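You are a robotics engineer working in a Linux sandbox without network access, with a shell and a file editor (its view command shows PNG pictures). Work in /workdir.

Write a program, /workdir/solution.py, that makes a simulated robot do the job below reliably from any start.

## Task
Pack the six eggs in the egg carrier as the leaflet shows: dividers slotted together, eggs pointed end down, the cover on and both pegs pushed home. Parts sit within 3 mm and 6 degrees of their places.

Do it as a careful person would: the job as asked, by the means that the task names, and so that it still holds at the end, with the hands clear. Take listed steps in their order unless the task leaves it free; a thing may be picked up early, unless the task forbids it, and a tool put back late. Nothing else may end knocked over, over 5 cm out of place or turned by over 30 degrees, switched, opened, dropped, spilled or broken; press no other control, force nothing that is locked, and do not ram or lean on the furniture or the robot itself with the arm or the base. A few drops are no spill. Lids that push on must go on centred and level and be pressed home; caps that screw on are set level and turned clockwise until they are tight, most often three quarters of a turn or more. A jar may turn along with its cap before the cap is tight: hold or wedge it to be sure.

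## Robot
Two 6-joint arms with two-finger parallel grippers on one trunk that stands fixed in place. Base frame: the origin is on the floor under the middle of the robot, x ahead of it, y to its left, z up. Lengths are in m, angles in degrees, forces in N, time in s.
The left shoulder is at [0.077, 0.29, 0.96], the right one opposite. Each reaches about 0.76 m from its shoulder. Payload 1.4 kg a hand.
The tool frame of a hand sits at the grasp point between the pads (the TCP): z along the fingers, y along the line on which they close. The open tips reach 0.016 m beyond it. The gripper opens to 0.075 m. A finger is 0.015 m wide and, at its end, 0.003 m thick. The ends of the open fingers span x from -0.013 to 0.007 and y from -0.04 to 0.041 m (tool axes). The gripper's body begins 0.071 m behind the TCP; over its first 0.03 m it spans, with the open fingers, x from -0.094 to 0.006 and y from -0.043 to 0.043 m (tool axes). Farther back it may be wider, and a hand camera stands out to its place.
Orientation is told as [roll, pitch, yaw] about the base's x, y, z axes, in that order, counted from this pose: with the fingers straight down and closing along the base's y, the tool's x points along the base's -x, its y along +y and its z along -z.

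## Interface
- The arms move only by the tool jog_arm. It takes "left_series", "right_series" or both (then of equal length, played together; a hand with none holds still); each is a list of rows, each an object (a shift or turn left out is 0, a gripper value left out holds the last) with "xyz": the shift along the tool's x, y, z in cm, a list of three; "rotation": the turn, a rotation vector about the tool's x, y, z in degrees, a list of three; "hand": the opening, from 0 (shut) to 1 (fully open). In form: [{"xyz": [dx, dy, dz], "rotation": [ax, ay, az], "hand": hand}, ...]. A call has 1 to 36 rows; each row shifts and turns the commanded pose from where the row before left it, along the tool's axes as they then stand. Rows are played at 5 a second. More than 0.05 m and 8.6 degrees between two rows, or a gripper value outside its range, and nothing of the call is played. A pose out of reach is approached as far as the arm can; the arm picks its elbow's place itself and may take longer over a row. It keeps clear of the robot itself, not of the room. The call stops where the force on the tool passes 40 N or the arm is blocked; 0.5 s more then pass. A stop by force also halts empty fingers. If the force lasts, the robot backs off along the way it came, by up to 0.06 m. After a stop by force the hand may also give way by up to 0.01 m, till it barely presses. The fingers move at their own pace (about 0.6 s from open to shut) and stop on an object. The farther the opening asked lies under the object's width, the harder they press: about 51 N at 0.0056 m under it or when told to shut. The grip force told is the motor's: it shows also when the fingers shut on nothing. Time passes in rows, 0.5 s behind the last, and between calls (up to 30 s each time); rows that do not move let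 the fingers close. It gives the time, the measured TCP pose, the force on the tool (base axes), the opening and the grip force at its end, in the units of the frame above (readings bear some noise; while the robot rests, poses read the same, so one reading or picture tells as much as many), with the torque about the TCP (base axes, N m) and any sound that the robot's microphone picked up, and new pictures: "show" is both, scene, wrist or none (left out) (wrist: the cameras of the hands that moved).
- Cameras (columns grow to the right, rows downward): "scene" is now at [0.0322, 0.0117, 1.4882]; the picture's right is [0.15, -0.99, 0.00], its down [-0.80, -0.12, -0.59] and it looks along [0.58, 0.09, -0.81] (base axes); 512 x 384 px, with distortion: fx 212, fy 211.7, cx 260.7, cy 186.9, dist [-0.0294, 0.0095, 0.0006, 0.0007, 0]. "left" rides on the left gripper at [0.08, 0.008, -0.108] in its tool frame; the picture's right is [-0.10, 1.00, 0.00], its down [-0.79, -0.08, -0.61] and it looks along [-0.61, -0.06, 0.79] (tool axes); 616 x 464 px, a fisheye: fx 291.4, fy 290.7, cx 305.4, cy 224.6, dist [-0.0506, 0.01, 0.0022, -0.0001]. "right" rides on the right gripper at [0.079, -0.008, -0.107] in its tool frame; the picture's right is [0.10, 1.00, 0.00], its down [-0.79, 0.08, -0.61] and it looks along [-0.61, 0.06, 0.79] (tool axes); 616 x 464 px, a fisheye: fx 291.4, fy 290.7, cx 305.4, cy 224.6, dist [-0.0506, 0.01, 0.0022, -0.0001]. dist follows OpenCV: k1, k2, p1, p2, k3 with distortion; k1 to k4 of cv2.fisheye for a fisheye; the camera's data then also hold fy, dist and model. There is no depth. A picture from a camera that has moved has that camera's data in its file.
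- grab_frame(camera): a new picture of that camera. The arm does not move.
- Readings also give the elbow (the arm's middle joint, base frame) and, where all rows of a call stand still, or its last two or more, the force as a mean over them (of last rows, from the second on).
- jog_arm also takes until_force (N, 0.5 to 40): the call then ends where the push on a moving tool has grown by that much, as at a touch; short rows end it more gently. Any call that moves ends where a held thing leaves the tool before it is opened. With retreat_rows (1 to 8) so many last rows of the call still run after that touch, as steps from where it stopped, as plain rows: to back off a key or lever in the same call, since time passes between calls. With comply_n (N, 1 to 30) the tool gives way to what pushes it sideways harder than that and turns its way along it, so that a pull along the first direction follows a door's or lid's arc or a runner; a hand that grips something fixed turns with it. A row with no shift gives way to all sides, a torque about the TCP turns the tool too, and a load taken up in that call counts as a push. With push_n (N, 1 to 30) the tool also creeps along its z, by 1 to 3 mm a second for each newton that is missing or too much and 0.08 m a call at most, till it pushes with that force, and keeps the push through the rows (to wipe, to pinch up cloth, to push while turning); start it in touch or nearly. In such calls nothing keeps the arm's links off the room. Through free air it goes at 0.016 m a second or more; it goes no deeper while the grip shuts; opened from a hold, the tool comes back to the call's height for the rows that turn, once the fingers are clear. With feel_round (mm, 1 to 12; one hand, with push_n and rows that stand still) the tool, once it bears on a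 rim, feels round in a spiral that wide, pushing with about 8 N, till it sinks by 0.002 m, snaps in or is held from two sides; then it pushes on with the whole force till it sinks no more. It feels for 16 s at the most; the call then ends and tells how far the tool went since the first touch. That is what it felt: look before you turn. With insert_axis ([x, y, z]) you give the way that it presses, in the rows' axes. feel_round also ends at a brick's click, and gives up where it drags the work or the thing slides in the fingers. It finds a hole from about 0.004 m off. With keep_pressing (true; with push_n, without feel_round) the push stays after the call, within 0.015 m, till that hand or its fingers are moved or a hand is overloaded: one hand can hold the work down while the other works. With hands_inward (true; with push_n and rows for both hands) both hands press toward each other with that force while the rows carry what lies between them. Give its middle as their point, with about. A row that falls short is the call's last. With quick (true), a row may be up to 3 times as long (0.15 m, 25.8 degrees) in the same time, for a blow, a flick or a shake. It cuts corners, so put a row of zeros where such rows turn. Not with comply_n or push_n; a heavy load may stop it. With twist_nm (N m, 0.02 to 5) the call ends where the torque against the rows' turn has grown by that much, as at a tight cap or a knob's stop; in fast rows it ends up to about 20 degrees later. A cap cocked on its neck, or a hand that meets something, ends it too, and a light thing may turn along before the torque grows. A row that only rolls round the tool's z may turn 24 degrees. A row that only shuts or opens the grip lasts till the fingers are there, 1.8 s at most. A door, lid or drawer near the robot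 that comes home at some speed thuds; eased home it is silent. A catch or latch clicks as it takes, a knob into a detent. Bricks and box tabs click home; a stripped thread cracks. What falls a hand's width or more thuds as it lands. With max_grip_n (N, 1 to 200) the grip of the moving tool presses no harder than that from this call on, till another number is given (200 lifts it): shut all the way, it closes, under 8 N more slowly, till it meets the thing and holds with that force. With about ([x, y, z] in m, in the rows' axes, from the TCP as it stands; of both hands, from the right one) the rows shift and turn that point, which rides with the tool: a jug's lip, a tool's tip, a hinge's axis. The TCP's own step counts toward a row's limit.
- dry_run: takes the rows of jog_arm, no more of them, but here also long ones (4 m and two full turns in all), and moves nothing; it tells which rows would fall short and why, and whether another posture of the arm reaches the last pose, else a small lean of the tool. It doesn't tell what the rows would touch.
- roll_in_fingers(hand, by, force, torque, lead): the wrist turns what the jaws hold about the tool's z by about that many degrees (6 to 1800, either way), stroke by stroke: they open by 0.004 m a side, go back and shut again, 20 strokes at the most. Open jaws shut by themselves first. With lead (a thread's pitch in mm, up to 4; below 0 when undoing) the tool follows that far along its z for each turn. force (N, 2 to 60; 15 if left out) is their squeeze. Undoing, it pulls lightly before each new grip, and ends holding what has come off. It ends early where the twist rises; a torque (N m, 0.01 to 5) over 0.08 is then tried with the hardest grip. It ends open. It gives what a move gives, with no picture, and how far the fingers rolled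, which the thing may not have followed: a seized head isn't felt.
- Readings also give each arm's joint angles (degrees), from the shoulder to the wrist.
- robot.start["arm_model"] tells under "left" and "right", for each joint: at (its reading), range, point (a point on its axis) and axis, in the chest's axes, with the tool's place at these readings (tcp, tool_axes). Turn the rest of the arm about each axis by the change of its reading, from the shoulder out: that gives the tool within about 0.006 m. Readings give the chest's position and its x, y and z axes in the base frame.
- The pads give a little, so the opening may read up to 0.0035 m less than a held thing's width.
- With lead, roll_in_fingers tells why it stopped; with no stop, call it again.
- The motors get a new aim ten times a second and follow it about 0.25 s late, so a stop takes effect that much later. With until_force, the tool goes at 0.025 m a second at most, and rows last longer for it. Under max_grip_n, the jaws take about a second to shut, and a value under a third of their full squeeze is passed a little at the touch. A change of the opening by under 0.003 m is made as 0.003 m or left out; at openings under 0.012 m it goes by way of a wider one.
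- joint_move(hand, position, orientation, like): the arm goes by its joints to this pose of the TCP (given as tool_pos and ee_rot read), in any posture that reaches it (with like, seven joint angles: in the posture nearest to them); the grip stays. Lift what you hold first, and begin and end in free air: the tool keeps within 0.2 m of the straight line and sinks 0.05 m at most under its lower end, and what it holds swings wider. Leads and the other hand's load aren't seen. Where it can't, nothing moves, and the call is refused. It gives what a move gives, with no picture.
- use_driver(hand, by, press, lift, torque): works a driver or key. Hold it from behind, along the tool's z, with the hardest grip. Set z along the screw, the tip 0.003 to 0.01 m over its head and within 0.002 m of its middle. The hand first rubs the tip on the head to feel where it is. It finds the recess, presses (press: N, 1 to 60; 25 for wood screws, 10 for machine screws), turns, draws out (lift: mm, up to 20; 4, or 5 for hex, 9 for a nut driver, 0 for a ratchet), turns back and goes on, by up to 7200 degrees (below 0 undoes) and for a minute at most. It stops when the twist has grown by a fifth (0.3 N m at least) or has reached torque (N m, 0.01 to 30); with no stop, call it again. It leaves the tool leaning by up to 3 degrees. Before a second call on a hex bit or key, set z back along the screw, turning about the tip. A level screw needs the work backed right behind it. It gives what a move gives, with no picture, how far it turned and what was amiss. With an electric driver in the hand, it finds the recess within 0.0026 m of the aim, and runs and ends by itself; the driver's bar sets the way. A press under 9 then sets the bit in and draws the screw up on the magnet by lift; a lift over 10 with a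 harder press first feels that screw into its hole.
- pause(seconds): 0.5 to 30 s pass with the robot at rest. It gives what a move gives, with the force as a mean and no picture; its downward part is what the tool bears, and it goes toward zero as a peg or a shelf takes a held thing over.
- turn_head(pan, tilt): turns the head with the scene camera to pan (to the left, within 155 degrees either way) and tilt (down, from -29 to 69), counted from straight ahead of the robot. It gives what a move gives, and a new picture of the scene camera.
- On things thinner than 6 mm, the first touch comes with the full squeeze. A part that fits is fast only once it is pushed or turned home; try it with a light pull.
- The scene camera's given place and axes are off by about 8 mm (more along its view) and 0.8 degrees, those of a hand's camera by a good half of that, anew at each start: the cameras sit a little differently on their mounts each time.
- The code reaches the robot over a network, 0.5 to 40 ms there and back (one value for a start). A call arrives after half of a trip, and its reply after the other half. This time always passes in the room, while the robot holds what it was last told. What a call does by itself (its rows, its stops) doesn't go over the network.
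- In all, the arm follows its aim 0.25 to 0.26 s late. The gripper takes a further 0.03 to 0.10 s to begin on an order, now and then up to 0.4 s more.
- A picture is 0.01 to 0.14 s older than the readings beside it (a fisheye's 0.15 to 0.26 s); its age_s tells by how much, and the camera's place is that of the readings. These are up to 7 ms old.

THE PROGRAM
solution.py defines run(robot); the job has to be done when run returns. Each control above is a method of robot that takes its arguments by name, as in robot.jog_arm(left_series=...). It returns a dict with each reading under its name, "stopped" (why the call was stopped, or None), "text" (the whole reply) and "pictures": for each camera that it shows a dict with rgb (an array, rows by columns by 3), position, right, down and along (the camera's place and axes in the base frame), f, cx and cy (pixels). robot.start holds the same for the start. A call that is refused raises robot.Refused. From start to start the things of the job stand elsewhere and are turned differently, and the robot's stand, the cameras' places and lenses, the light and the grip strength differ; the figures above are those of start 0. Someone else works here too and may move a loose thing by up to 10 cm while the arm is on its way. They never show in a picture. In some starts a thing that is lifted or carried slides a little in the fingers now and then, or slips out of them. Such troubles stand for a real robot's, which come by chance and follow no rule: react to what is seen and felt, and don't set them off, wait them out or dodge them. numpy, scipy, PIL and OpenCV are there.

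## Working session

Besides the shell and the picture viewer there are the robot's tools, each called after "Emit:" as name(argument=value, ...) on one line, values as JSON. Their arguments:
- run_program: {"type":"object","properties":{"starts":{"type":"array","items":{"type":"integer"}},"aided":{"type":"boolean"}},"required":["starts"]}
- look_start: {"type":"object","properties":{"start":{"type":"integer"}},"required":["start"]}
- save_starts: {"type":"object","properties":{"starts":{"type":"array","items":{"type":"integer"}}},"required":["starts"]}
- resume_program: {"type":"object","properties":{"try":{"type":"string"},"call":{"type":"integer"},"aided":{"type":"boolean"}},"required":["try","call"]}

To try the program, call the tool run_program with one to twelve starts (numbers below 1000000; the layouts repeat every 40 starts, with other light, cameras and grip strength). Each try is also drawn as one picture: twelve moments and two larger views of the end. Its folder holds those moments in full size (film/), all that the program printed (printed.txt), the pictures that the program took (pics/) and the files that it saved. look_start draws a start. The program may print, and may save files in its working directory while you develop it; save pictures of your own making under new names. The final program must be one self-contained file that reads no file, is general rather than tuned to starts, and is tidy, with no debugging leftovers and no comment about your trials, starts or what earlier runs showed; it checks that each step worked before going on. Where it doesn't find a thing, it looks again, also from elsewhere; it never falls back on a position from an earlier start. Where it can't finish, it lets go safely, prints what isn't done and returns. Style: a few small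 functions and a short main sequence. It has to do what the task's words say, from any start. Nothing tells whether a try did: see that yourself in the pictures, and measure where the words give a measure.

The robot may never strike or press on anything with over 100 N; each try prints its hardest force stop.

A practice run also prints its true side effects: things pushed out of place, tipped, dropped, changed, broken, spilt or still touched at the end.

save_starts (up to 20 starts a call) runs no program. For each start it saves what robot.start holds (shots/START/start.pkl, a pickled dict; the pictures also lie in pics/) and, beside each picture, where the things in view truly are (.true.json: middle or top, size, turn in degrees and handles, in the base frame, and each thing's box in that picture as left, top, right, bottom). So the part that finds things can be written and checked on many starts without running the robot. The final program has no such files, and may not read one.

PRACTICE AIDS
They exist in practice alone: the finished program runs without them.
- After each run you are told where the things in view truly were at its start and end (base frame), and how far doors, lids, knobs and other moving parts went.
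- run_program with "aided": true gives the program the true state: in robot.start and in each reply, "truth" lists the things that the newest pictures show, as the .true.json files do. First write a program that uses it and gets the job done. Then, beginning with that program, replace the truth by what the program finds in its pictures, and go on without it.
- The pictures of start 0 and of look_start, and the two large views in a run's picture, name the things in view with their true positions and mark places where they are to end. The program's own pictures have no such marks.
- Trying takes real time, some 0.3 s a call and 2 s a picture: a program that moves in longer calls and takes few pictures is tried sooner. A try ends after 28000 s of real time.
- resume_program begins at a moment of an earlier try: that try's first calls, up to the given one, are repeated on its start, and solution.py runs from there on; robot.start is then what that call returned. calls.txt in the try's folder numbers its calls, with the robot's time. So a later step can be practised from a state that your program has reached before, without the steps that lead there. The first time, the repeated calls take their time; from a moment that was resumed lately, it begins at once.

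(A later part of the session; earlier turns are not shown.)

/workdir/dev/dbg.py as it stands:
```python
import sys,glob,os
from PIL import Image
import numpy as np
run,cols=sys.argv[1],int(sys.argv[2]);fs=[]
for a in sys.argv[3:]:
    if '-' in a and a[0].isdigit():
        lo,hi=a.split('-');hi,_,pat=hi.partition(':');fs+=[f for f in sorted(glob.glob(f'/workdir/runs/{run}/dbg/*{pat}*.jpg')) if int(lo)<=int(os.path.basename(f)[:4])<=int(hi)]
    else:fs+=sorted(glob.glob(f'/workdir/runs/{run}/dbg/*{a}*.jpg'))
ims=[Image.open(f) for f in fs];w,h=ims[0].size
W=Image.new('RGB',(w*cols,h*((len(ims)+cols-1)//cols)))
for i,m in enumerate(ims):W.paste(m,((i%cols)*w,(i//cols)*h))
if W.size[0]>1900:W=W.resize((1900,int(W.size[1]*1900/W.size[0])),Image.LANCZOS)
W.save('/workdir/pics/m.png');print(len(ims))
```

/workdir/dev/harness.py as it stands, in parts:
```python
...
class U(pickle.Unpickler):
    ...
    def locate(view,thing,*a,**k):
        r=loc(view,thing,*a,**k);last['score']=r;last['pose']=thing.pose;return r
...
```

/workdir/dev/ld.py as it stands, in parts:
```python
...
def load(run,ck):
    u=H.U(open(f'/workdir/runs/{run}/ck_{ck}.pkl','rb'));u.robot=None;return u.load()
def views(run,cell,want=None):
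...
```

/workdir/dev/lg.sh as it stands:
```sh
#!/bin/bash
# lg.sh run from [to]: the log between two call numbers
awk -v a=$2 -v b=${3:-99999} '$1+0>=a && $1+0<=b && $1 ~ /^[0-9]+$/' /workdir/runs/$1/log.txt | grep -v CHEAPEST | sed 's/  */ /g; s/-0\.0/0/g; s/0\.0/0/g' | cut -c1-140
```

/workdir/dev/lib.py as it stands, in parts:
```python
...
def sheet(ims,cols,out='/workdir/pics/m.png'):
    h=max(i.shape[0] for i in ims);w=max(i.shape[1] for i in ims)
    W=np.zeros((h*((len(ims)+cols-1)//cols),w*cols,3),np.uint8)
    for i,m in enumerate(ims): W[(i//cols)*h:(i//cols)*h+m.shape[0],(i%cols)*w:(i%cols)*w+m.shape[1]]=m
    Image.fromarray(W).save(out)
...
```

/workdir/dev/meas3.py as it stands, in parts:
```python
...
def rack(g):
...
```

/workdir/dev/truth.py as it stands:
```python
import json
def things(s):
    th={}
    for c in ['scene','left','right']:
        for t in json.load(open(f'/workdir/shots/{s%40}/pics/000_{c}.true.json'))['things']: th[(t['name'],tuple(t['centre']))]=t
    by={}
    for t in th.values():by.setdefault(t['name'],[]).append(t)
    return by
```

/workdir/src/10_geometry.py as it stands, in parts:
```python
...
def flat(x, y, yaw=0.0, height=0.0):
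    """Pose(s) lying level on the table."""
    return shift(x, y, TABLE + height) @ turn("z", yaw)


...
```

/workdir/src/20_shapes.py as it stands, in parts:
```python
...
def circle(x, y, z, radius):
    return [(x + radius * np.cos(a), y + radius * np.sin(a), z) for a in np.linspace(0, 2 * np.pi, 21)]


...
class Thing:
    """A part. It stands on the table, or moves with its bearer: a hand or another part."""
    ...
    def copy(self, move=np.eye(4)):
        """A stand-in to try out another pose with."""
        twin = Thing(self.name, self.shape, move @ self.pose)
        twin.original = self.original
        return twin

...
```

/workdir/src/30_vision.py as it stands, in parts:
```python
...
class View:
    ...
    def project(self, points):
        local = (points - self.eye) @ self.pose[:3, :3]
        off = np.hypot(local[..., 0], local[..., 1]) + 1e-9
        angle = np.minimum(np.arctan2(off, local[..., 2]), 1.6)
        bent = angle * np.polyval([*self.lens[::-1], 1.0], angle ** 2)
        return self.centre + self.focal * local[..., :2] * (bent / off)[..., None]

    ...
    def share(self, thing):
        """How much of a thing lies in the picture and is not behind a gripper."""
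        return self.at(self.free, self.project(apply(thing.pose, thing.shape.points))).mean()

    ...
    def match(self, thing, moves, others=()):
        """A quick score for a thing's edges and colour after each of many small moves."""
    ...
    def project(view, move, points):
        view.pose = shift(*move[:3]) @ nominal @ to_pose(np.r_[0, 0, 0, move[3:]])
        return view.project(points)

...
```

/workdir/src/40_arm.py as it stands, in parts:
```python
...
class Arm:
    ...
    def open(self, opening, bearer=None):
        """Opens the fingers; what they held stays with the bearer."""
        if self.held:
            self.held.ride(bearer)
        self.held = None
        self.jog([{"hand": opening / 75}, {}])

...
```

```bash
cd /workdir; cat dev/rec.py; sed -n '607,612p;808,812p' runs/033_start14/calls.txt | cut -c1-250; python3 - <<'E'
import pickle
st,log=pickle.load(open('runs/033_start14/rec.pkl','rb'))
for c in (607,808,811,815,830):
    n,k,d=log[c-1];print(c,n,{k:v for k,v in d.items() if k not in('truth','pictures') and not k.startswith('right')});print()
st,log=pickle.load(open('runs/033_start16/rec.pkl','rb'))
for c in (783,820,821,827,828,838,839,845):
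    n,k,d=log[c-1];print(c,n,{k:v for k,v in d.items() if k not in('truth','pictures') and ('pos' in k or 'elbow' in k or 'joint' in k or not k.startswith(('left','right')))});print()
E
```

```text
"""Recording / replaying robot for development."""
import pickle,os,glob,json,numpy as np
from PIL import Image
class Recorder:
    def __init__(s,robot):
        s.robot=robot;s.start=robot.start;s.Refused=robot.Refused;s.log=[]
    def __getattr__(s,name):
        def call(**kw):
            r=getattr(s.robot,name)(**kw)
            d={k:v for k,v in r.items() if k not in('pictures','text')}
            d['pictures']={c:{k:v for k,v in p.items() if k!='rgb'} for c,p in (r.get('pictures') or {}).items()}
            s.log.append((name,kw,d));return r
        return call
    def save(s):
        st={k:v for k,v in s.start.items() if k!='pictures'}
        pickle.dump((st,s.log),open('rec.pkl','wb'))
class Ended(BaseException):pass
class Replay:
    class Refused(Exception):pass
    def __init__(s,folder):
        s.folder=folder;s.start,s.log=pickle.load(open(folder+'/rec.pkl','rb'));s.n=0
        s.files=sorted(f for f in glob.glob(folder+'/pics/*.png') if not os.path.basename(f).startswith('000'))
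        s.files.sort(key=lambda f:int(os.path.basename(f).split('_')[0]));s.k=0
    def __getattr__(s,name):
        def call(**kw):
            if s.n>=len(s.log):raise Ended('log ended')
            n,k,d=s.log[s.n]
            if n!=name or set(k)!=set(kw):raise Ended(f'diverged at {s.n}: {n} {list(k)} vs {name} {list(kw)}')
            s.n+=1;d=dict(d);d['pictures']={c:dict(p) for c,p in d['pictures'].items()}
            for c,p in d['pictures'].items():
                p['rgb']=np.array(Image.open(s.files[s.k]).convert('RGB'));s.k+=1
            return d
        return call
607 612.5 s jog_arm
608 613.5 s pause
609 613.5 s grab_frame
610 614.3 s jog_arm
611 615.0 s jog_arm
612 615.8 s jog_arm
808 789.4 s jog_arm
809 790.4 s pause
810 790.4 s grab_frame
811 791.5 s jog_arm
812 792.3 s jog_arm
607 jog_arm {'stopped': None, 'time_s': 612.5, 'left_tool_pos': [0.2388, -0.1422, 0.8349], 'left_ee_rot': [-2.3, -23.3, -65.8], 'left_force': [1.5, -0.3, 1.1], 'left_ft_torque': [0.04, 0.01, 0.0], 'left_width': 0.0595, 'left_grip_force': 0.1, 'left_joint angles': [67.2, 39.3, 0.0, 85.7, 31.7, 88.2, 1.3], 'left_elbow': [0.132, 0.127, 1.164], "left joints allow a turn about the tool's z of": [60.0, -120.0], 'chest position': [0.0001, 0.0001, 0.96], 'chest axes': [[1.0, 0.0, 0.0], [0.0, 1.0, 0.0], [0.0, 0.0, 1.0]], 'head pan, tilt': [21.8, 64.1]}

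808 jog_arm {'stopped': None, 'time_s': 789.4, 'left_tool_pos': [0.266, -0.1841, 0.8817], 'left_ee_rot': [-2.6, -23.0, -65.2], 'left_force': [-0.8, 3.8, -0.5], 'left_ft_torque': [-0.02, 0.0, 0.01], 'left_width': 0.0598, 'left_grip_force': 0.2, 'left_joint angles': [66.2, 49.4, 0.0, 57.1, 50.4, 87.8, 0.9], 'left_elbow': [0.149, 0.0979, 1.1319], 'left hand out of reach, approached as far as the arm can': 'row 12 (row 12: the arm would meet the other arm; short by 0.023 m and 2.0 degrees)', "left joints allow a turn about the tool's z of": [0.0, -120.0], 'chest position': [0.0001, 0.0001, 0.96], 'chest axes': [[1.0, 0.0, 0.0], [0.0, 1.0, 0.0], [0.0, 0.0, 1.0]], 'head pan, tilt': [21.8, 64.1]}

811 jog_arm {'stopped': None, 'time_s': 791.5, 'left_tool_pos': [0.2923, -0.1496, 0.9202], 'left_ee_rot': [-2.6, -23.0, -61.2], 'left_force': [-4.2, 6.3, -2.3], 'left_ft_torque': [-0.06, -0.04, 0.06], 'left_width': 0.0598, 'left_grip_force': 0.1, 'left_joint angles': [61.8, 43.1, 0.0, 59.4, 54.5, 87.6, 0.6], 'left_elbow': [0.1551, 0.1229, 1.153], "left joints allow a turn about the tool's z of": [120.0, -120.0], 'chest position': [0.0001, 0.0001, 0.96], 'chest axes': [[1.0, 0.0, 0.0], [0.0, 1.0, 0.0], [0.0, 0.0, 1.0]], 'head pan, tilt': [21.8, 64.1]}

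815 jog_arm {'stopped': None, 'time_s': 794.4, 'left_tool_pos': [0.2757, -0.1708, 0.8972], 'left_ee_rot': [-2.5, -22.7, -64.2], 'left_force': [-0.2, 1.0, 0.3], 'left_ft_torque': [0.05, 0.0, -0.02], 'left_width': 0.0598, 'left_grip_force': 0.0, 'left_joint angles': [64.6, 47.0, 0.0, 57.7, 52.5, 87.6, 0.3], 'left_elbow': [0.151, 0.107, 1.1399], "left joints allow a turn about the tool's z of": [120.0, -120.0], 'chest position': [0.0001, 0.0001, 0.96], 'chest axes': [[1.0, 0.0, 0.0], [0.0, 1.0, 0.0], [0.0, 0.0, 1.0]], 'head pan, tilt': [21.8, 64.1]}

830 jog_arm {'stopped': None, 'time_s': 805.3, 'left_tool_pos': [0.2712, -0.1831, 0.8802], 'left_ee_rot': [-2.6, -22.9, -65.1], 'left_force': [0.0, 0.2, -0.2], 'left_ft_torque': [0.02, 0.02, 0.01], 'left_width': 0.0598, 'left_grip_force': 0.2, 'left_joint angles': [65.6, 50.0, 0.0, 56.4, 50.8, 87.6, 0.5], 'left_elbow': [0.152, 0.098, 1.1299], "left joints allow a turn about the tool's z of": [0.0, -120.0], 'chest position': [0.0001, 0.0001, 0.96], 'chest axes': [[1.0, 0.0, 0.0], [0.0, 1.0, 0.0], [0.0, 0.0, 1.0]], 'head pan, tilt': [21.8, 64.1]}

783 jog_arm {'stopped': None, 'time_s': 767.9, 'left_tool_pos': [0.301, -0.1594, 0.8328], 'left_joint angles': [62.6, 51.7, 0.0, 63.6, 43.8, 90.6, -1.3], 'left_elbow': [0.164, 0.098, 1.1238], 'right_tool_pos': [0.2615, -0.3189, 0.9877], 'right_joint angles': [-5.7, -16.0, 0.0, 115.6, 69.3, 87.8, -6.8], 'right_elbow': [0.0081, -0.2948, 1.2138], "left joints allow a turn about the tool's z of": [120.0, -120.0], 'chest position': [0.0001, -0.0, 0.96], 'chest axes': [[1.0, 0.0, 0.0], [0.0, 1.0, 0.0], [0.0, 0.0, 1.0]], 'head pan, tilt': [28.6, 61.6]}

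820 jog_arm {'stopped': None, 'time_s': 795.2, 'left_tool_pos': [0.3073, -0.1778, 0.8413], 'left_joint angles': [62.9, 58.5, 0.0, 49.0, 52.5, 90.5, -1.6], 'left_elbow': [0.1711, 0.082, 1.098], 'right_tool_pos': [0.2614, -0.319, 0.9877], 'right_joint angles': [-5.7, -16.0, 0.0, 115.6, 69.3, 87.8, -6.7], 'right_elbow': [0.0081, -0.2948, 1.2138], "left joints allow a turn about the tool's z of": [0.0, -120.0], 'chest position': [0.0001, -0.0, 0.96], 'chest axes': [[1.0, 0.0, 0.0], [0.0, 1.0, 0.0], [0.0, 0.0, 1.0]], 'head pan, tilt': [28.6, 61.6]}

821 jog_arm {'stopped': None, 'time_s': 796.3, 'left_tool_pos': [0.3073, -0.1778, 0.8414], 'left_joint angles': [62.9, 58.5, 0.0, 48.9, 52.5, 90.5, -1.6], 'left_elbow': [0.1711, 0.082, 1.098], 'right_tool_pos': [0.2605, -0.32, 0.9882], 'right_joint angles': [-5.9, -16.2, 0.0, 115.6, 69.5, 87.6, -8.2], 'right_elbow': [0.0069, -0.2941, 1.214], "right joints allow a turn about the tool's z of": [140.0, 0.0], 'chest position': [0.0001, -0.0, 0.96], 'chest axes': [[1.0, 0.0, 0.0], [0.0, 1.0, 0.0], [0.0, 0.0, 1.0]], 'head pan, tilt': [28.6, 61.6]}

827 jog_arm {'stopped': None, 'time_s': 807.6, 'left_tool_pos': [0.3075, -0.1783, 0.8421], 'left_joint angles': [62.9, 58.4, 0.0, 48.9, 52.5, 90.5, -1.6], 'left_elbow': [0.1711, 0.082, 1.098], 'right_tool_pos': [0.267, -0.3653, 0.963], 'right_joint angles': [-17.0, 1.5, 0.0, 107.7, 76.6, 99.0, 34.1], 'right_elbow': [0.0858, -0.3079, 1.2239], "right joints allow a turn about the tool's z of": [80.0, -160.0], 'chest position': [0.0001, -0.0, 0.96], 'chest axes': [[1.0, 0.0, 0.0], [0.0, 1.0, 0.0], [0.0, 0.0, 1.0]], 'head pan, tilt': [28.6, 61.6]}

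828 jog_arm {'stopped': None, 'time_s': 808.9, 'left_tool_pos': [0.2225, -0.2374, 0.8234], 'left_joint angles': [73.9, 64.9, 0.0, 41.0, 51.8, 91.9, -2.1], 'left_elbow': [0.1321, 0.051, 1.072], 'right_tool_pos': [0.2672, -0.3653, 0.963], 'right_joint angles': [-17.0, 1.5, 0.0, 107.7, 76.6, 99.0, 34.1], 'right_elbow': [0.0858, -0.3079, 1.2239], "left joints allow a turn about the tool's z of": [0.0, -120.0], 'chest position': [0.0001, -0.0, 0.96], 'chest axes': [[1.0, 0.0, 0.0], [0.0, 1.0, 0.0], [0.0, 0.0, 1.0]], 'head pan, tilt': [28.6, 61.6]}

838 jog_arm {'stopped': None, 'time_s': 816.1, 'left_tool_pos': [0.2239, -0.2396, 0.8225], 'left_joint angles': [73.8, 65.8, 0.0, 39.4, 52.3, 91.9, -2.1], 'left_elbow': [0.1331, 0.049, 1.0678], 'right_tool_pos': [0.2674, -0.3653, 0.9631], 'right_joint angles': [-17.0, 1.5, 0.0, 107.7, 76.6, 99.0, 34.1], 'right_elbow': [0.0858, -0.3079, 1.2239], "left joints allow a turn about the tool's z of": [0.0, -120.0], 'chest position': [0.0001, -0.0, 0.96], 'chest axes': [[1.0, 0.0, 0.0], [0.0, 1.0, 0.0], [0.0, 0.0, 1.0]], 'head pan, tilt': [28.6, 61.6]}

839 jog_arm {'stopped': None, 'time_s': 818.3, 'left_tool_pos': [0.2239, -0.2397, 0.8226], 'left_joint angles': [73.8, 65.8, 0.0, 39.4, 52.3, 91.9, -2.1], 'left_elbow': [0.1331, 0.049, 1.0678], 'right_tool_pos': [0.2506, -0.3828, 0.9599], 'right_joint angles': [-25.8, 6.7, 0.0, 105.0, 86.5, 100.8, 66.9], 'right_elbow': [0.106, -0.3219, 1.2221], "right joints allow a turn about the tool's z of": [10.0, -140.0], 'the right forearm leant on something, up to 17 N': '', 'chest position': [0.0002, 0.0006, 0.9598], 'chest axes': [[1.0, 0.0, -0.0002], [0.0, 1.0, -0.0006], [0.0002, 0.0006, 1.0]], 'head pan, tilt': [28.6, 61.6]}

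845 jog_arm {'stopped': None, 'time_s': 822.2, 'left_tool_pos': [0.2239, -0.2397, 0.8225], 'left_joint angles': [73.8, 65.8, 0.0, 39.4, 52.3, 91.9, -2.1], 'left_elbow': [0.1331, 0.049, 1.0678], 'right_tool_pos': [0.2484, -0.385, 0.9585], 'right_joint angles': [-26.1, 6.1, 0.0, 105.8, 85.9, 101.6, 67.7], 'right_elbow': [0.1029, -0.3211, 1.2218], "right joints allow a turn about the tool's z of": [10.0, -130.0], 'the right forearm leant on something, up to 26 N': '', 'chest position': [0.0002, 0.0005, 0.9598], 'chest axes': [[1.0, 0.0, -0.0003], [0.0, 1.0, -0.0006], [0.0003, 0.0006, 1.0]], 'head pan, tilt': [28.6, 61.6]}
```

```bash
cd /workdir; grep -h "egg\|car\|tra" runs/033_start14/log.txt | grep "dec\[" | head -2;  grep -h "dec\[" runs/033_start16/log.txt
```

```text
  40  dec[0.0 0.0 0.0] car[404.1 103.5 740.0] cov[287.9 510.2 740.0] tra[286.7 -150.9 740.0] rac[461.1 442.7 740.0] div[411.1 442.7 748.0] div[461.1 442.7 748.0] div[511.1 442.6 748.0] egg[321.2 -229.6 744.9] egg[246.3 -228.8 745.3] egg[249.6 -151.1 742.2] egg[321.6 -75.0 745.7] egg[248.2 -75.4 746.1] egg[324.0 -151.1 744.4] peg[438.9 -302.0 739.2] peg[435.7 -120.6 739.0]
  40  dec[0.0 0.0 0.0] car[485.3 181.3 740.0] cov[327.7 501.5 740.0] tra[337.0 -98.9 740.0] rac[511.4 494.0 740.0] div[461.4 494.3 748.0] div[511.4 494.0 748.0] div[561.4 493.8 748.0] egg[298.2 -23.3 743.4] egg[298.9 -175.2 743.6] egg[298.6 -99.4 743.5] egg[375.4 -28.7 744.6] egg[371.2 -178.3 744.0] egg[372.9 -99.2 744.6] peg[472.4 -6.4 738.6] peg[549.2 -79.1 739.0]
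```

View /workdir/runs/033_start16/film.png

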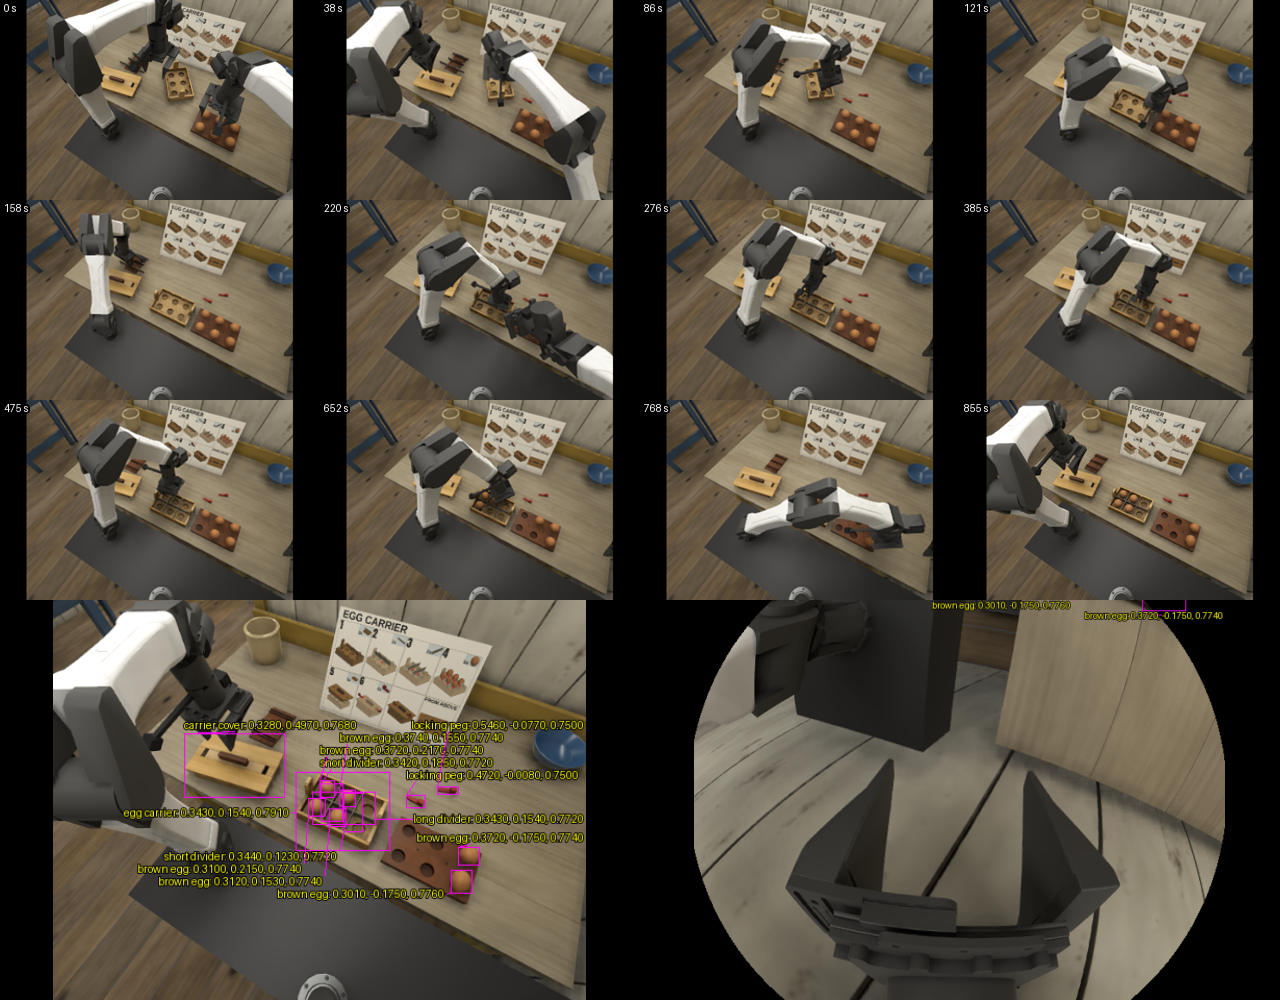

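```bash
cd /workdir; python3 - <<'E'
import pickle,glob,re,collections
for f in sorted(glob.glob('runs/03[0-3]*/rec.pkl')):
    st,log=pickle.load(open(f,'rb'));C=collections.defaultdict(list)
    for i,(n,k,d) in enumerate(log):
        for key,v in d.items():
            if not re.match(r'(left|right)_|chest|head|time_s|stopped|pictures|truth|(left|right) joints allow',key):
                C[re.sub(r'[\d.]+','#',key+': '+str(v))[:150]].append(i+1)
    print(f)
    for k,v in C.items():print('   ',k,len(v),v[:6])
E
cat dev/ld.py dev/lib.py
```

```text
runs/030_start4/rec.pkl
    left hand out of reach, approached as far as the arm can: row # (row #: the arm can't take that pose from this posture; short by # m and # degrees) 6 [17, 19, 20, 22, 24, 26]
runs/031_start4/rec.pkl
    taken:  5 [4, 14, 26, 28, 31]
    left hand out of reach, approached as far as the arm can: row # (row #: the arm can't take that pose from this posture; short by # m and # degrees) 1 [41]
runs/032_start4/rec.pkl
    taken:  23 [4, 12, 23, 32, 43, 51]
runs/033_start10/rec.pkl
    taken:  196 [4, 7, 10, 13, 17, 20]
runs/033_start11/rec.pkl
    taken:  184 [4, 7, 10, 13, 17, 20]
runs/033_start12/rec.pkl
    taken:  189 [4, 7, 10, 13, 17, 20]
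runs/033_start13/rec.pkl
    taken:  50 [4, 7, 10, 13, 17, 20]
    left hand out of reach, approached as far as the arm can: row # (row #: the arm can't take that pose from this posture; short by # m and # degrees) 3 [243, 245, 248]
runs/033_start14/rec.pkl
    taken:  115 [4, 7, 10, 13, 17, 20]
    left hand out of reach, approached as far as the arm can: row # (row #: the arm would meet the other arm; short by # m and # degrees) 11 [808, 820, 821, 822, 823, 824]
    left hand out of reach, approached as far as the arm can: row # (row #: joint # at its end (# is at the shoulder); short by # m and # degrees) 2 [927, 930]
runs/033_start16/rec.pkl
    taken:  119 [4, 7, 10, 13, 17, 20]
    left hand out of reach, approached as far as the arm can: row # (row #: the arm would meet the other arm; short by # m and # degrees) 7 [820, 832, 833, 834, 835, 836]
    right hand out of reach, approached as far as the arm can: row # (row #: the arm would meet the other arm; short by # m and # degrees) 1 [821]
    left hand out of reach, approached as far as the arm can: row # (row #: the arm would meet the robot's body; short by # m and # degrees) 5 [828, 831, 838, 846, 850]
    right hand out of reach, approached as far as the arm can: row # (row #: joint # at its end (# is at the shoulder); short by # m and # degrees) 6 [839, 842, 845, 858, 870, 873]
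    the right forearm leant on something, up to # N:  24 [839, 840, 842, 843, 845, 846]
    stops so far: #, the hardest at # N 23 [850, 851, 852, 853, 854, 855]
runs/033_start5/rec.pkl
    taken:  49 [4, 7, 10, 13, 17, 20]
    stops so far: #, the hardest at # N 113 [227, 228, 229, 230, 231, 232]
    left hand out of reach, approached as far as the arm can: row # (row #: the arm can't take that pose from this posture; short by # m and # degrees) 1 [232]
runs/033_start6/rec.pkl
    taken:  241 [4, 7, 10, 13, 17, 20]
runs/033_start7/rec.pkl
    taken:  197 [4, 7, 10, 13, 17, 20]
runs/033_start8/rec.pkl
    taken:  184 [4, 7, 10, 13, 17, 20]
runs/033_start9/rec.pkl
    taken:  175 [4, 7, 10, 13, 17, 20]
from lib import *
import harness as H
def load(run,ck):
    u=H.U(open(f'/workdir/runs/{run}/ck_{ck}.pkl','rb'));u.robot=None;return u.load()
def views(run,cell,want=None):
    r=Replay(f'/workdir/runs/{run}');V={};k=len(r.files)-sum(len(d['pictures']) for n,kw,d in r.log)
    for i,(n,kw,d) in enumerate(r.log):
        if 'left_width' in d:cell.left.read(d);cell.right.read(d)
        for c,p in d['pictures'].items():
            if want is None or i+1 in want:
                p=dict(p,rgb=np.array(Image.open(r.files[k]).convert('RGB')));a=getattr(cell,c);V[i+1]=View(a,p,cell.other(a));V[i+1].truth=d.get('truth')
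            k+=1
    return V
import glob,pickle,time,json,sys,os
from PIL import Image
exec(''.join(open(f).read() for f in sorted(glob.glob('/workdir/src/*.py'))),globals())
np.set_printoptions(precision=2,suppress=True,linewidth=200)
class Fake:
    def __init__(s,start):s.start=start
def draw(view,things,others=(),sc=1.5,crop=(0,0,616,350),text=''):
    im=cv2.resize(view.rgb,None,fx=sc,fy=sc,interpolation=cv2.INTER_CUBIC)
    im=255*np.clip(im/(view.arm.white.mean()*1.45 if view.arm.white is not None else 255),0,1)**.8
    im*=cv2.resize(view.free,(im.shape[1],im.shape[0]),interpolation=0)[...,None]*.25+.75;im=im.astype(np.uint8);allp=[]
    for t in things:
        P,D=view.outline(t,others)
        if len(P)==0:continue
        uv=view.project(P);o=view.find_edges(uv,view.normals(P,D),2);allp.append(uv)
        for (u,v),e in zip(uv,o):cv2.circle(im,(int((u+.5)*sc*4-2),int((v+.5)*sc*4-2)),4,(0,255,0) if abs(e)<1.1 else (0,120,255),-1,cv2.LINE_AA,2)
    if crop is None:
        c=allp[0].mean(0);crop=(c[0]-75,c[1]-55,c[0]+75,c[1]+55)
    im=np.ascontiguousarray(im[max(0,int(crop[1]*sc)):int(crop[3]*sc),max(0,int(crop[0]*sc)):int(crop[2]*sc)][::-1,::-1])
    cv2.putText(im,text,(3,14),0,.45,(255,255,0));return im
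def sheet(ims,cols,out='/workdir/pics/m.png'):
    h=max(i.shape[0] for i in ims);w=max(i.shape[1] for i in ims)
    W=np.zeros((h*((len(ims)+cols-1)//cols),w*cols,3),np.uint8)
    for i,m in enumerate(ims): W[(i//cols)*h:(i//cols)*h+m.shape[0],(i%cols)*w:(i%cols)*w+m.shape[1]]=m
    Image.fromarray(W).save(out)
from rec import *
from truth import things as truth
def views_of(folder):
    """All views of a recorded run, without re-running the program."""
    r=Replay(folder);cell=Cell(r);V=[]
    while r.n<len(r.log):
        n,k,d=r.log[r.n];d=getattr(r,n)(**k)
        if 'left_width' in d:cell.left.read(d);cell.right.read(d)
        for c,p in d['pictures'].items():
            a=getattr(cell,c);V.append(View(a,p,cell.other(a)));V[-1].n=r.n
    return cell,V
def prep(folder):
    cell,V=views_of(folder)
    for a,W in((cell.left,V[:4]),(cell.right,V[4:8])):a.white=measure_table_colour(W);fit_mount(a,W)
    for v in V:v.refresh()
    return cell,V
```

```bash
cd /workdir; cat > dev/w1.py <<'E'
from ld import *
ims=[]
for s in (5,7,9,12,14,16):
    run=f'033_start{s}';cell=load(run,1);V=views(run,cell,range(1,45))
    v=[v for v in V.values() if v.arm.side=='right'][3]
    im=np.clip(v.rgb,0,255).astype(np.uint8).copy()
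    for y,c in((-300,(0,255,0)),(-400,(255,255,0)),(-500,(255,0,0)),(-600,(0,0,255))):
        p=v.project(np.array([(x,y,TABLE) for x in range(150,800,10)],float))
        for u in p:cv2.circle(im,tuple(u.astype(int).tolist()),1,c,-1)
    ims.append(im[::-1,::-1])
sheet(ims,3)
E
python3 dev/w1.py
```

```text
(no output)
```

View /workdir/pics/m.png

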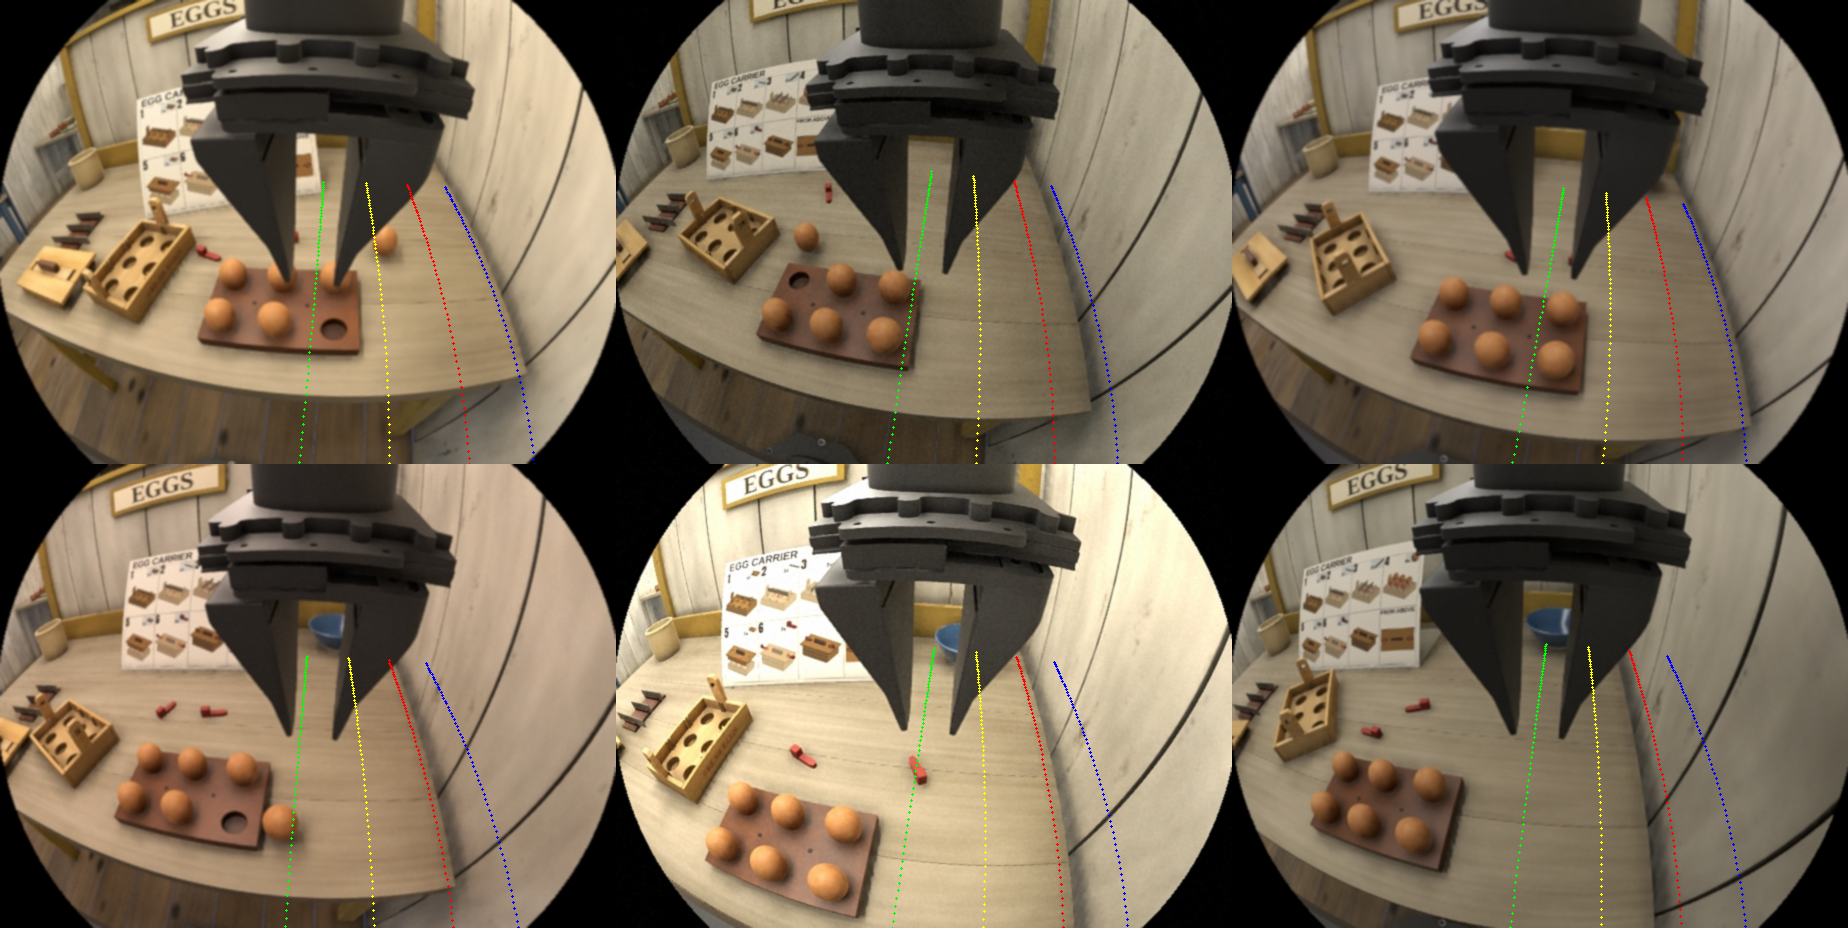

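```bash
cd /workdir; dev/lg.sh 033_start16 679 700 | grep "see"; dev/lg.sh 033_start16 739 815 | cut -c1-120; python3 dev/dbg.py 033_start16 3 682-682 700-700 741-741:egg 771-771:egg 782-782:egg 785-812
```

```text
 679 see l carrier 0.93 moved [1.1 -0.8 0.1 -0.2 0 0.1]
 679 see l egg 0.71 moved [-1.3 0.3 -0.4 -0.1 0 0]
 682 see l egg 0.48 moved [5.1 -10.4 -0.3 0.1 -0.1 0]
 700 see l egg 0.53 moved [4.5 -11.1 0.3 0 0 0]
 739 travel l [305.3 138.4 844.2] q [-37. 12. 123. 43. 22. 81.]
 741 see l carrier 0.94 moved [0 1.6 -0.1 0 -0.1 0.2]
 741 see l egg 0.84 moved [-5.7 -6.0 5.5 0 -0.1 0]
 741 => egg [-4.5 32.0 65.7] ypr [7.4 0.4 0.1] grip [14.3 -0.1 35.8] F [-0.6 -0.9 0.1]
 747 slide l 6 calls way [0.9 4.1 -17.7] err [0.2 -0.2 -0.1 0 0 0] lead [-0.2 0.7 -1.3]
 749 see l carrier 0.95 moved [-0.1 -0.3 0.3 0 0 0]
 749 see l egg 0.85 moved [-4.5 -4.3 4.7 0 -0.1 -0.1]
 749 => egg [-0.5 31.5 48.1] ypr [7.5 0 -0.1] grip [15.1 -0.1 34.9] F [0 -1.0 0.3]
 757 slide l 8 calls way [0.5 0.4 -30.1] err [-0.1 -0.2 0.1 -0.1 -0.1 0] lead [-0.9 0.4 -1.0]
 759 see l carrier 0.93 moved [0 0.2 -0.3 0.2 -0.2 0]
 759 see l egg 0.77 moved [-3.7 -3.5 4.2 0 -0.1 0]
 759 => egg [-1.4 31.9 19.6] ypr [7.5 0.3 0.1] grip [15.8 -0.2 33.4] F [0.1 -0.2 -0.2]
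 769 slide l 10 calls way [0.9 1.2 -13.6] err [0.9 0 1.9 0 -0.1 -0.1] lead [-5.5 1.8 -8.0]
 771 see l carrier 0.93 moved [-0.4 -0.2 -0.1 -0.1 0.1 0]
 771 see l egg 0.65 moved [-3.5 -3.0 3.4 0 0 -0.1]
 771 => egg [-0.2 30.3 8.7] ypr [7.3 0 -0.2] grip [16.3 0 32.3] F [0.5 -0.3 8.1]
 780 slide l 7 calls way [0 0 45.0] err [0.7 0.2 -0.3 0 -0.1 -0.2] lead [0.1 -1.4 1.5]
 782 see l carrier 0.96 moved [0.4 0.2 0.4 -0.1 0.1 -0.3]
 782 see l egg 0.60 moved [-3.0 -1.8 1.8 0 0 0]
 782 => egg [-1.6 32.7 10.9] ypr [7.4 0 -0.3] F [0.4 1.0 -0.5]
 782 APPROVE egg
 782 CHECKPOINT 9
 782 ##### egg 5 of 6
 782 APPROACH egg
 783 travel l [292.4 -162.7 832.8] q [-63. 52. 64. 44. 1. -1.]
 785 see l egg 0.50 moved [2.5 -13.8 0 0 0 0]
 797 slide l 12 calls way [2.5 -18.3 -31.3] err [-0.5 0.5 -1.3 0.2 0.2 0.1] lead [-2.1 -1.3 2.3]
 799 see l egg 0.43 moved [1.9 -1.5 0.5 0 0 0]
 810 slide l 11 calls way [4.3 -5.7 -19.3] err [0 -0.4 1.3 0.2 0.1 -0.3] lead [-1.5 1.9 -10.9]
 812 see l egg 0.32 moved [-4.9 -1.7 0.5 0 0 0]
 812 FAILED in approach : the egg is not where it was
 812 RECOVER
8
```

View /workdir/pics/m.png

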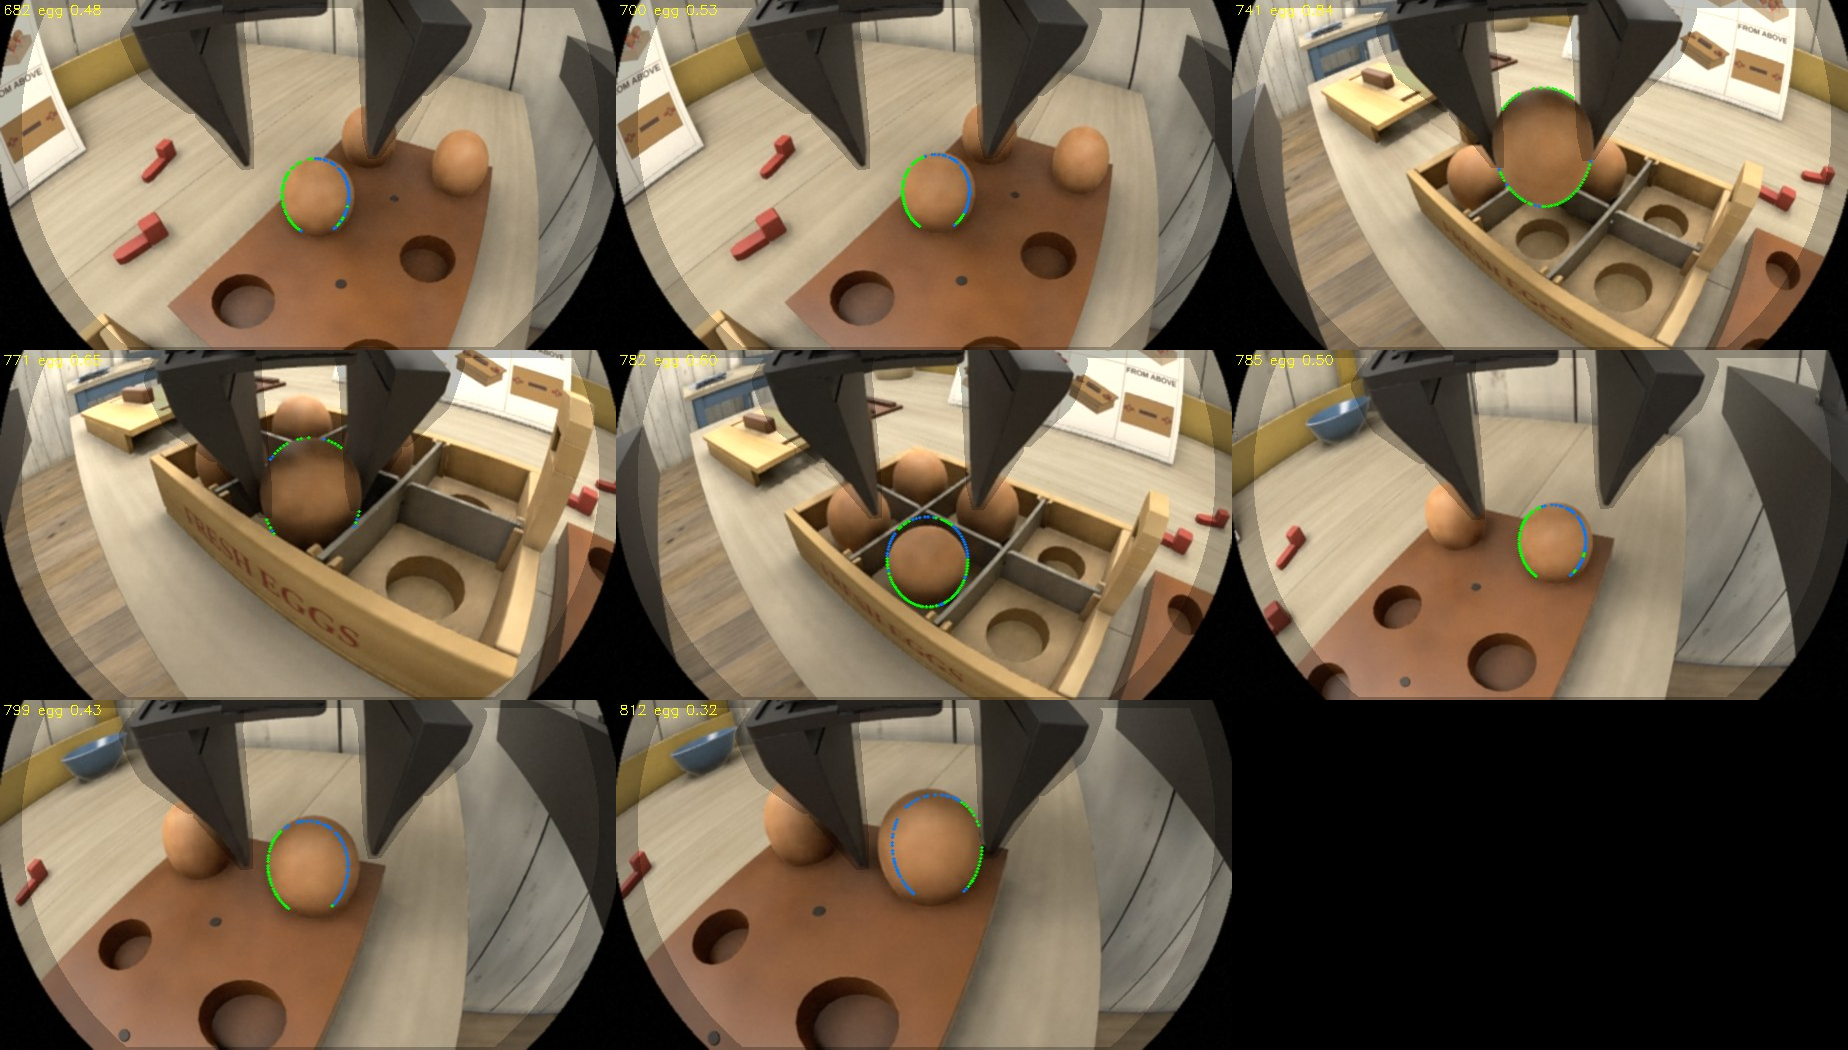

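```bash
cd /workdir; cat dev/truth.py; cat > dev/c1.py <<'E'
"""c1.py RUN..: sightings of the big things over the whole run, with their true poses"""
from ld import *
NAME={'egg carrier':CARRIER,'carrier cover':COVER}
for run in sys.argv[1:]:
    cell=load(run,1);st,log=pickle.load(open(f'/workdir/runs/{run}/rec.pkl','rb'))
    end=min([int(l.split()[0]) for l in open(f'/workdir/runs/{run}/log.txt') if l.rstrip().endswith('CHECKPOINT 11')]+[9999])
    want=[i+1 for i,(n,k,d) in enumerate(log) if n=='grab_frame' and i<end]
    want=want[:12]+want[12::2]
    out=[]
    for part in range(0,len(want),25):
      V=views(run,cell,set(want[part:part+25]))
      for c,v in V.items():
        T=[cell.tray.copy(),cell.rack.copy()]
        for t in v.truth or []:
            if t['name']=='egg carrier':T.append(Thing('carrier',CARRIER,flat(*np.array(t['centre'][:2])*1000,t['yaw'])))
        for t in T:
            if v.share(t)<.55 or norm(t.middle-v.eye)>520:continue
            p=t.pose;s=locate(v,t,16,4,[],(6,1.6))
            if s>.6:out.append((c,v.arm.side,v.joints,t.name,p,inv(v.pose)@t.pose,s))
    pickle.dump(out,open(f'/workdir/pics/sight_{run}.pkl','wb'));print(run,len(out))
E
(python3 dev/c1.py 033_start16 033_start5 033_start7 &  python3 dev/c1.py 033_start14 033_start13 033_start11; wait); python3 - <<'E'
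import pickle
st,log=pickle.load(open('/workdir/runs/033_start16/rec.pkl','rb'))
print({t['name'] for n,k,d in log for t in d.get('truth') or []})
E
```

```text
import json
def things(s):
    th={}
    for c in ['scene','left','right']:
        for t in json.load(open(f'/workdir/shots/{s%40}/pics/000_{c}.true.json'))['things']: th[(t['name'],tuple(t['centre']))]=t
    by={}
    for t in th.values():by.setdefault(t['name'],[]).append(t)
    return by
033_start14 73
033_start13 33
033_start11 74
033_start16 64
033_start5 32
033_start7 91
{'brown egg', 'stoneware crock', 'long divider', 'carrier cover', 'short divider', 'locking peg', 'leaflet', 'egg carrier'}
```

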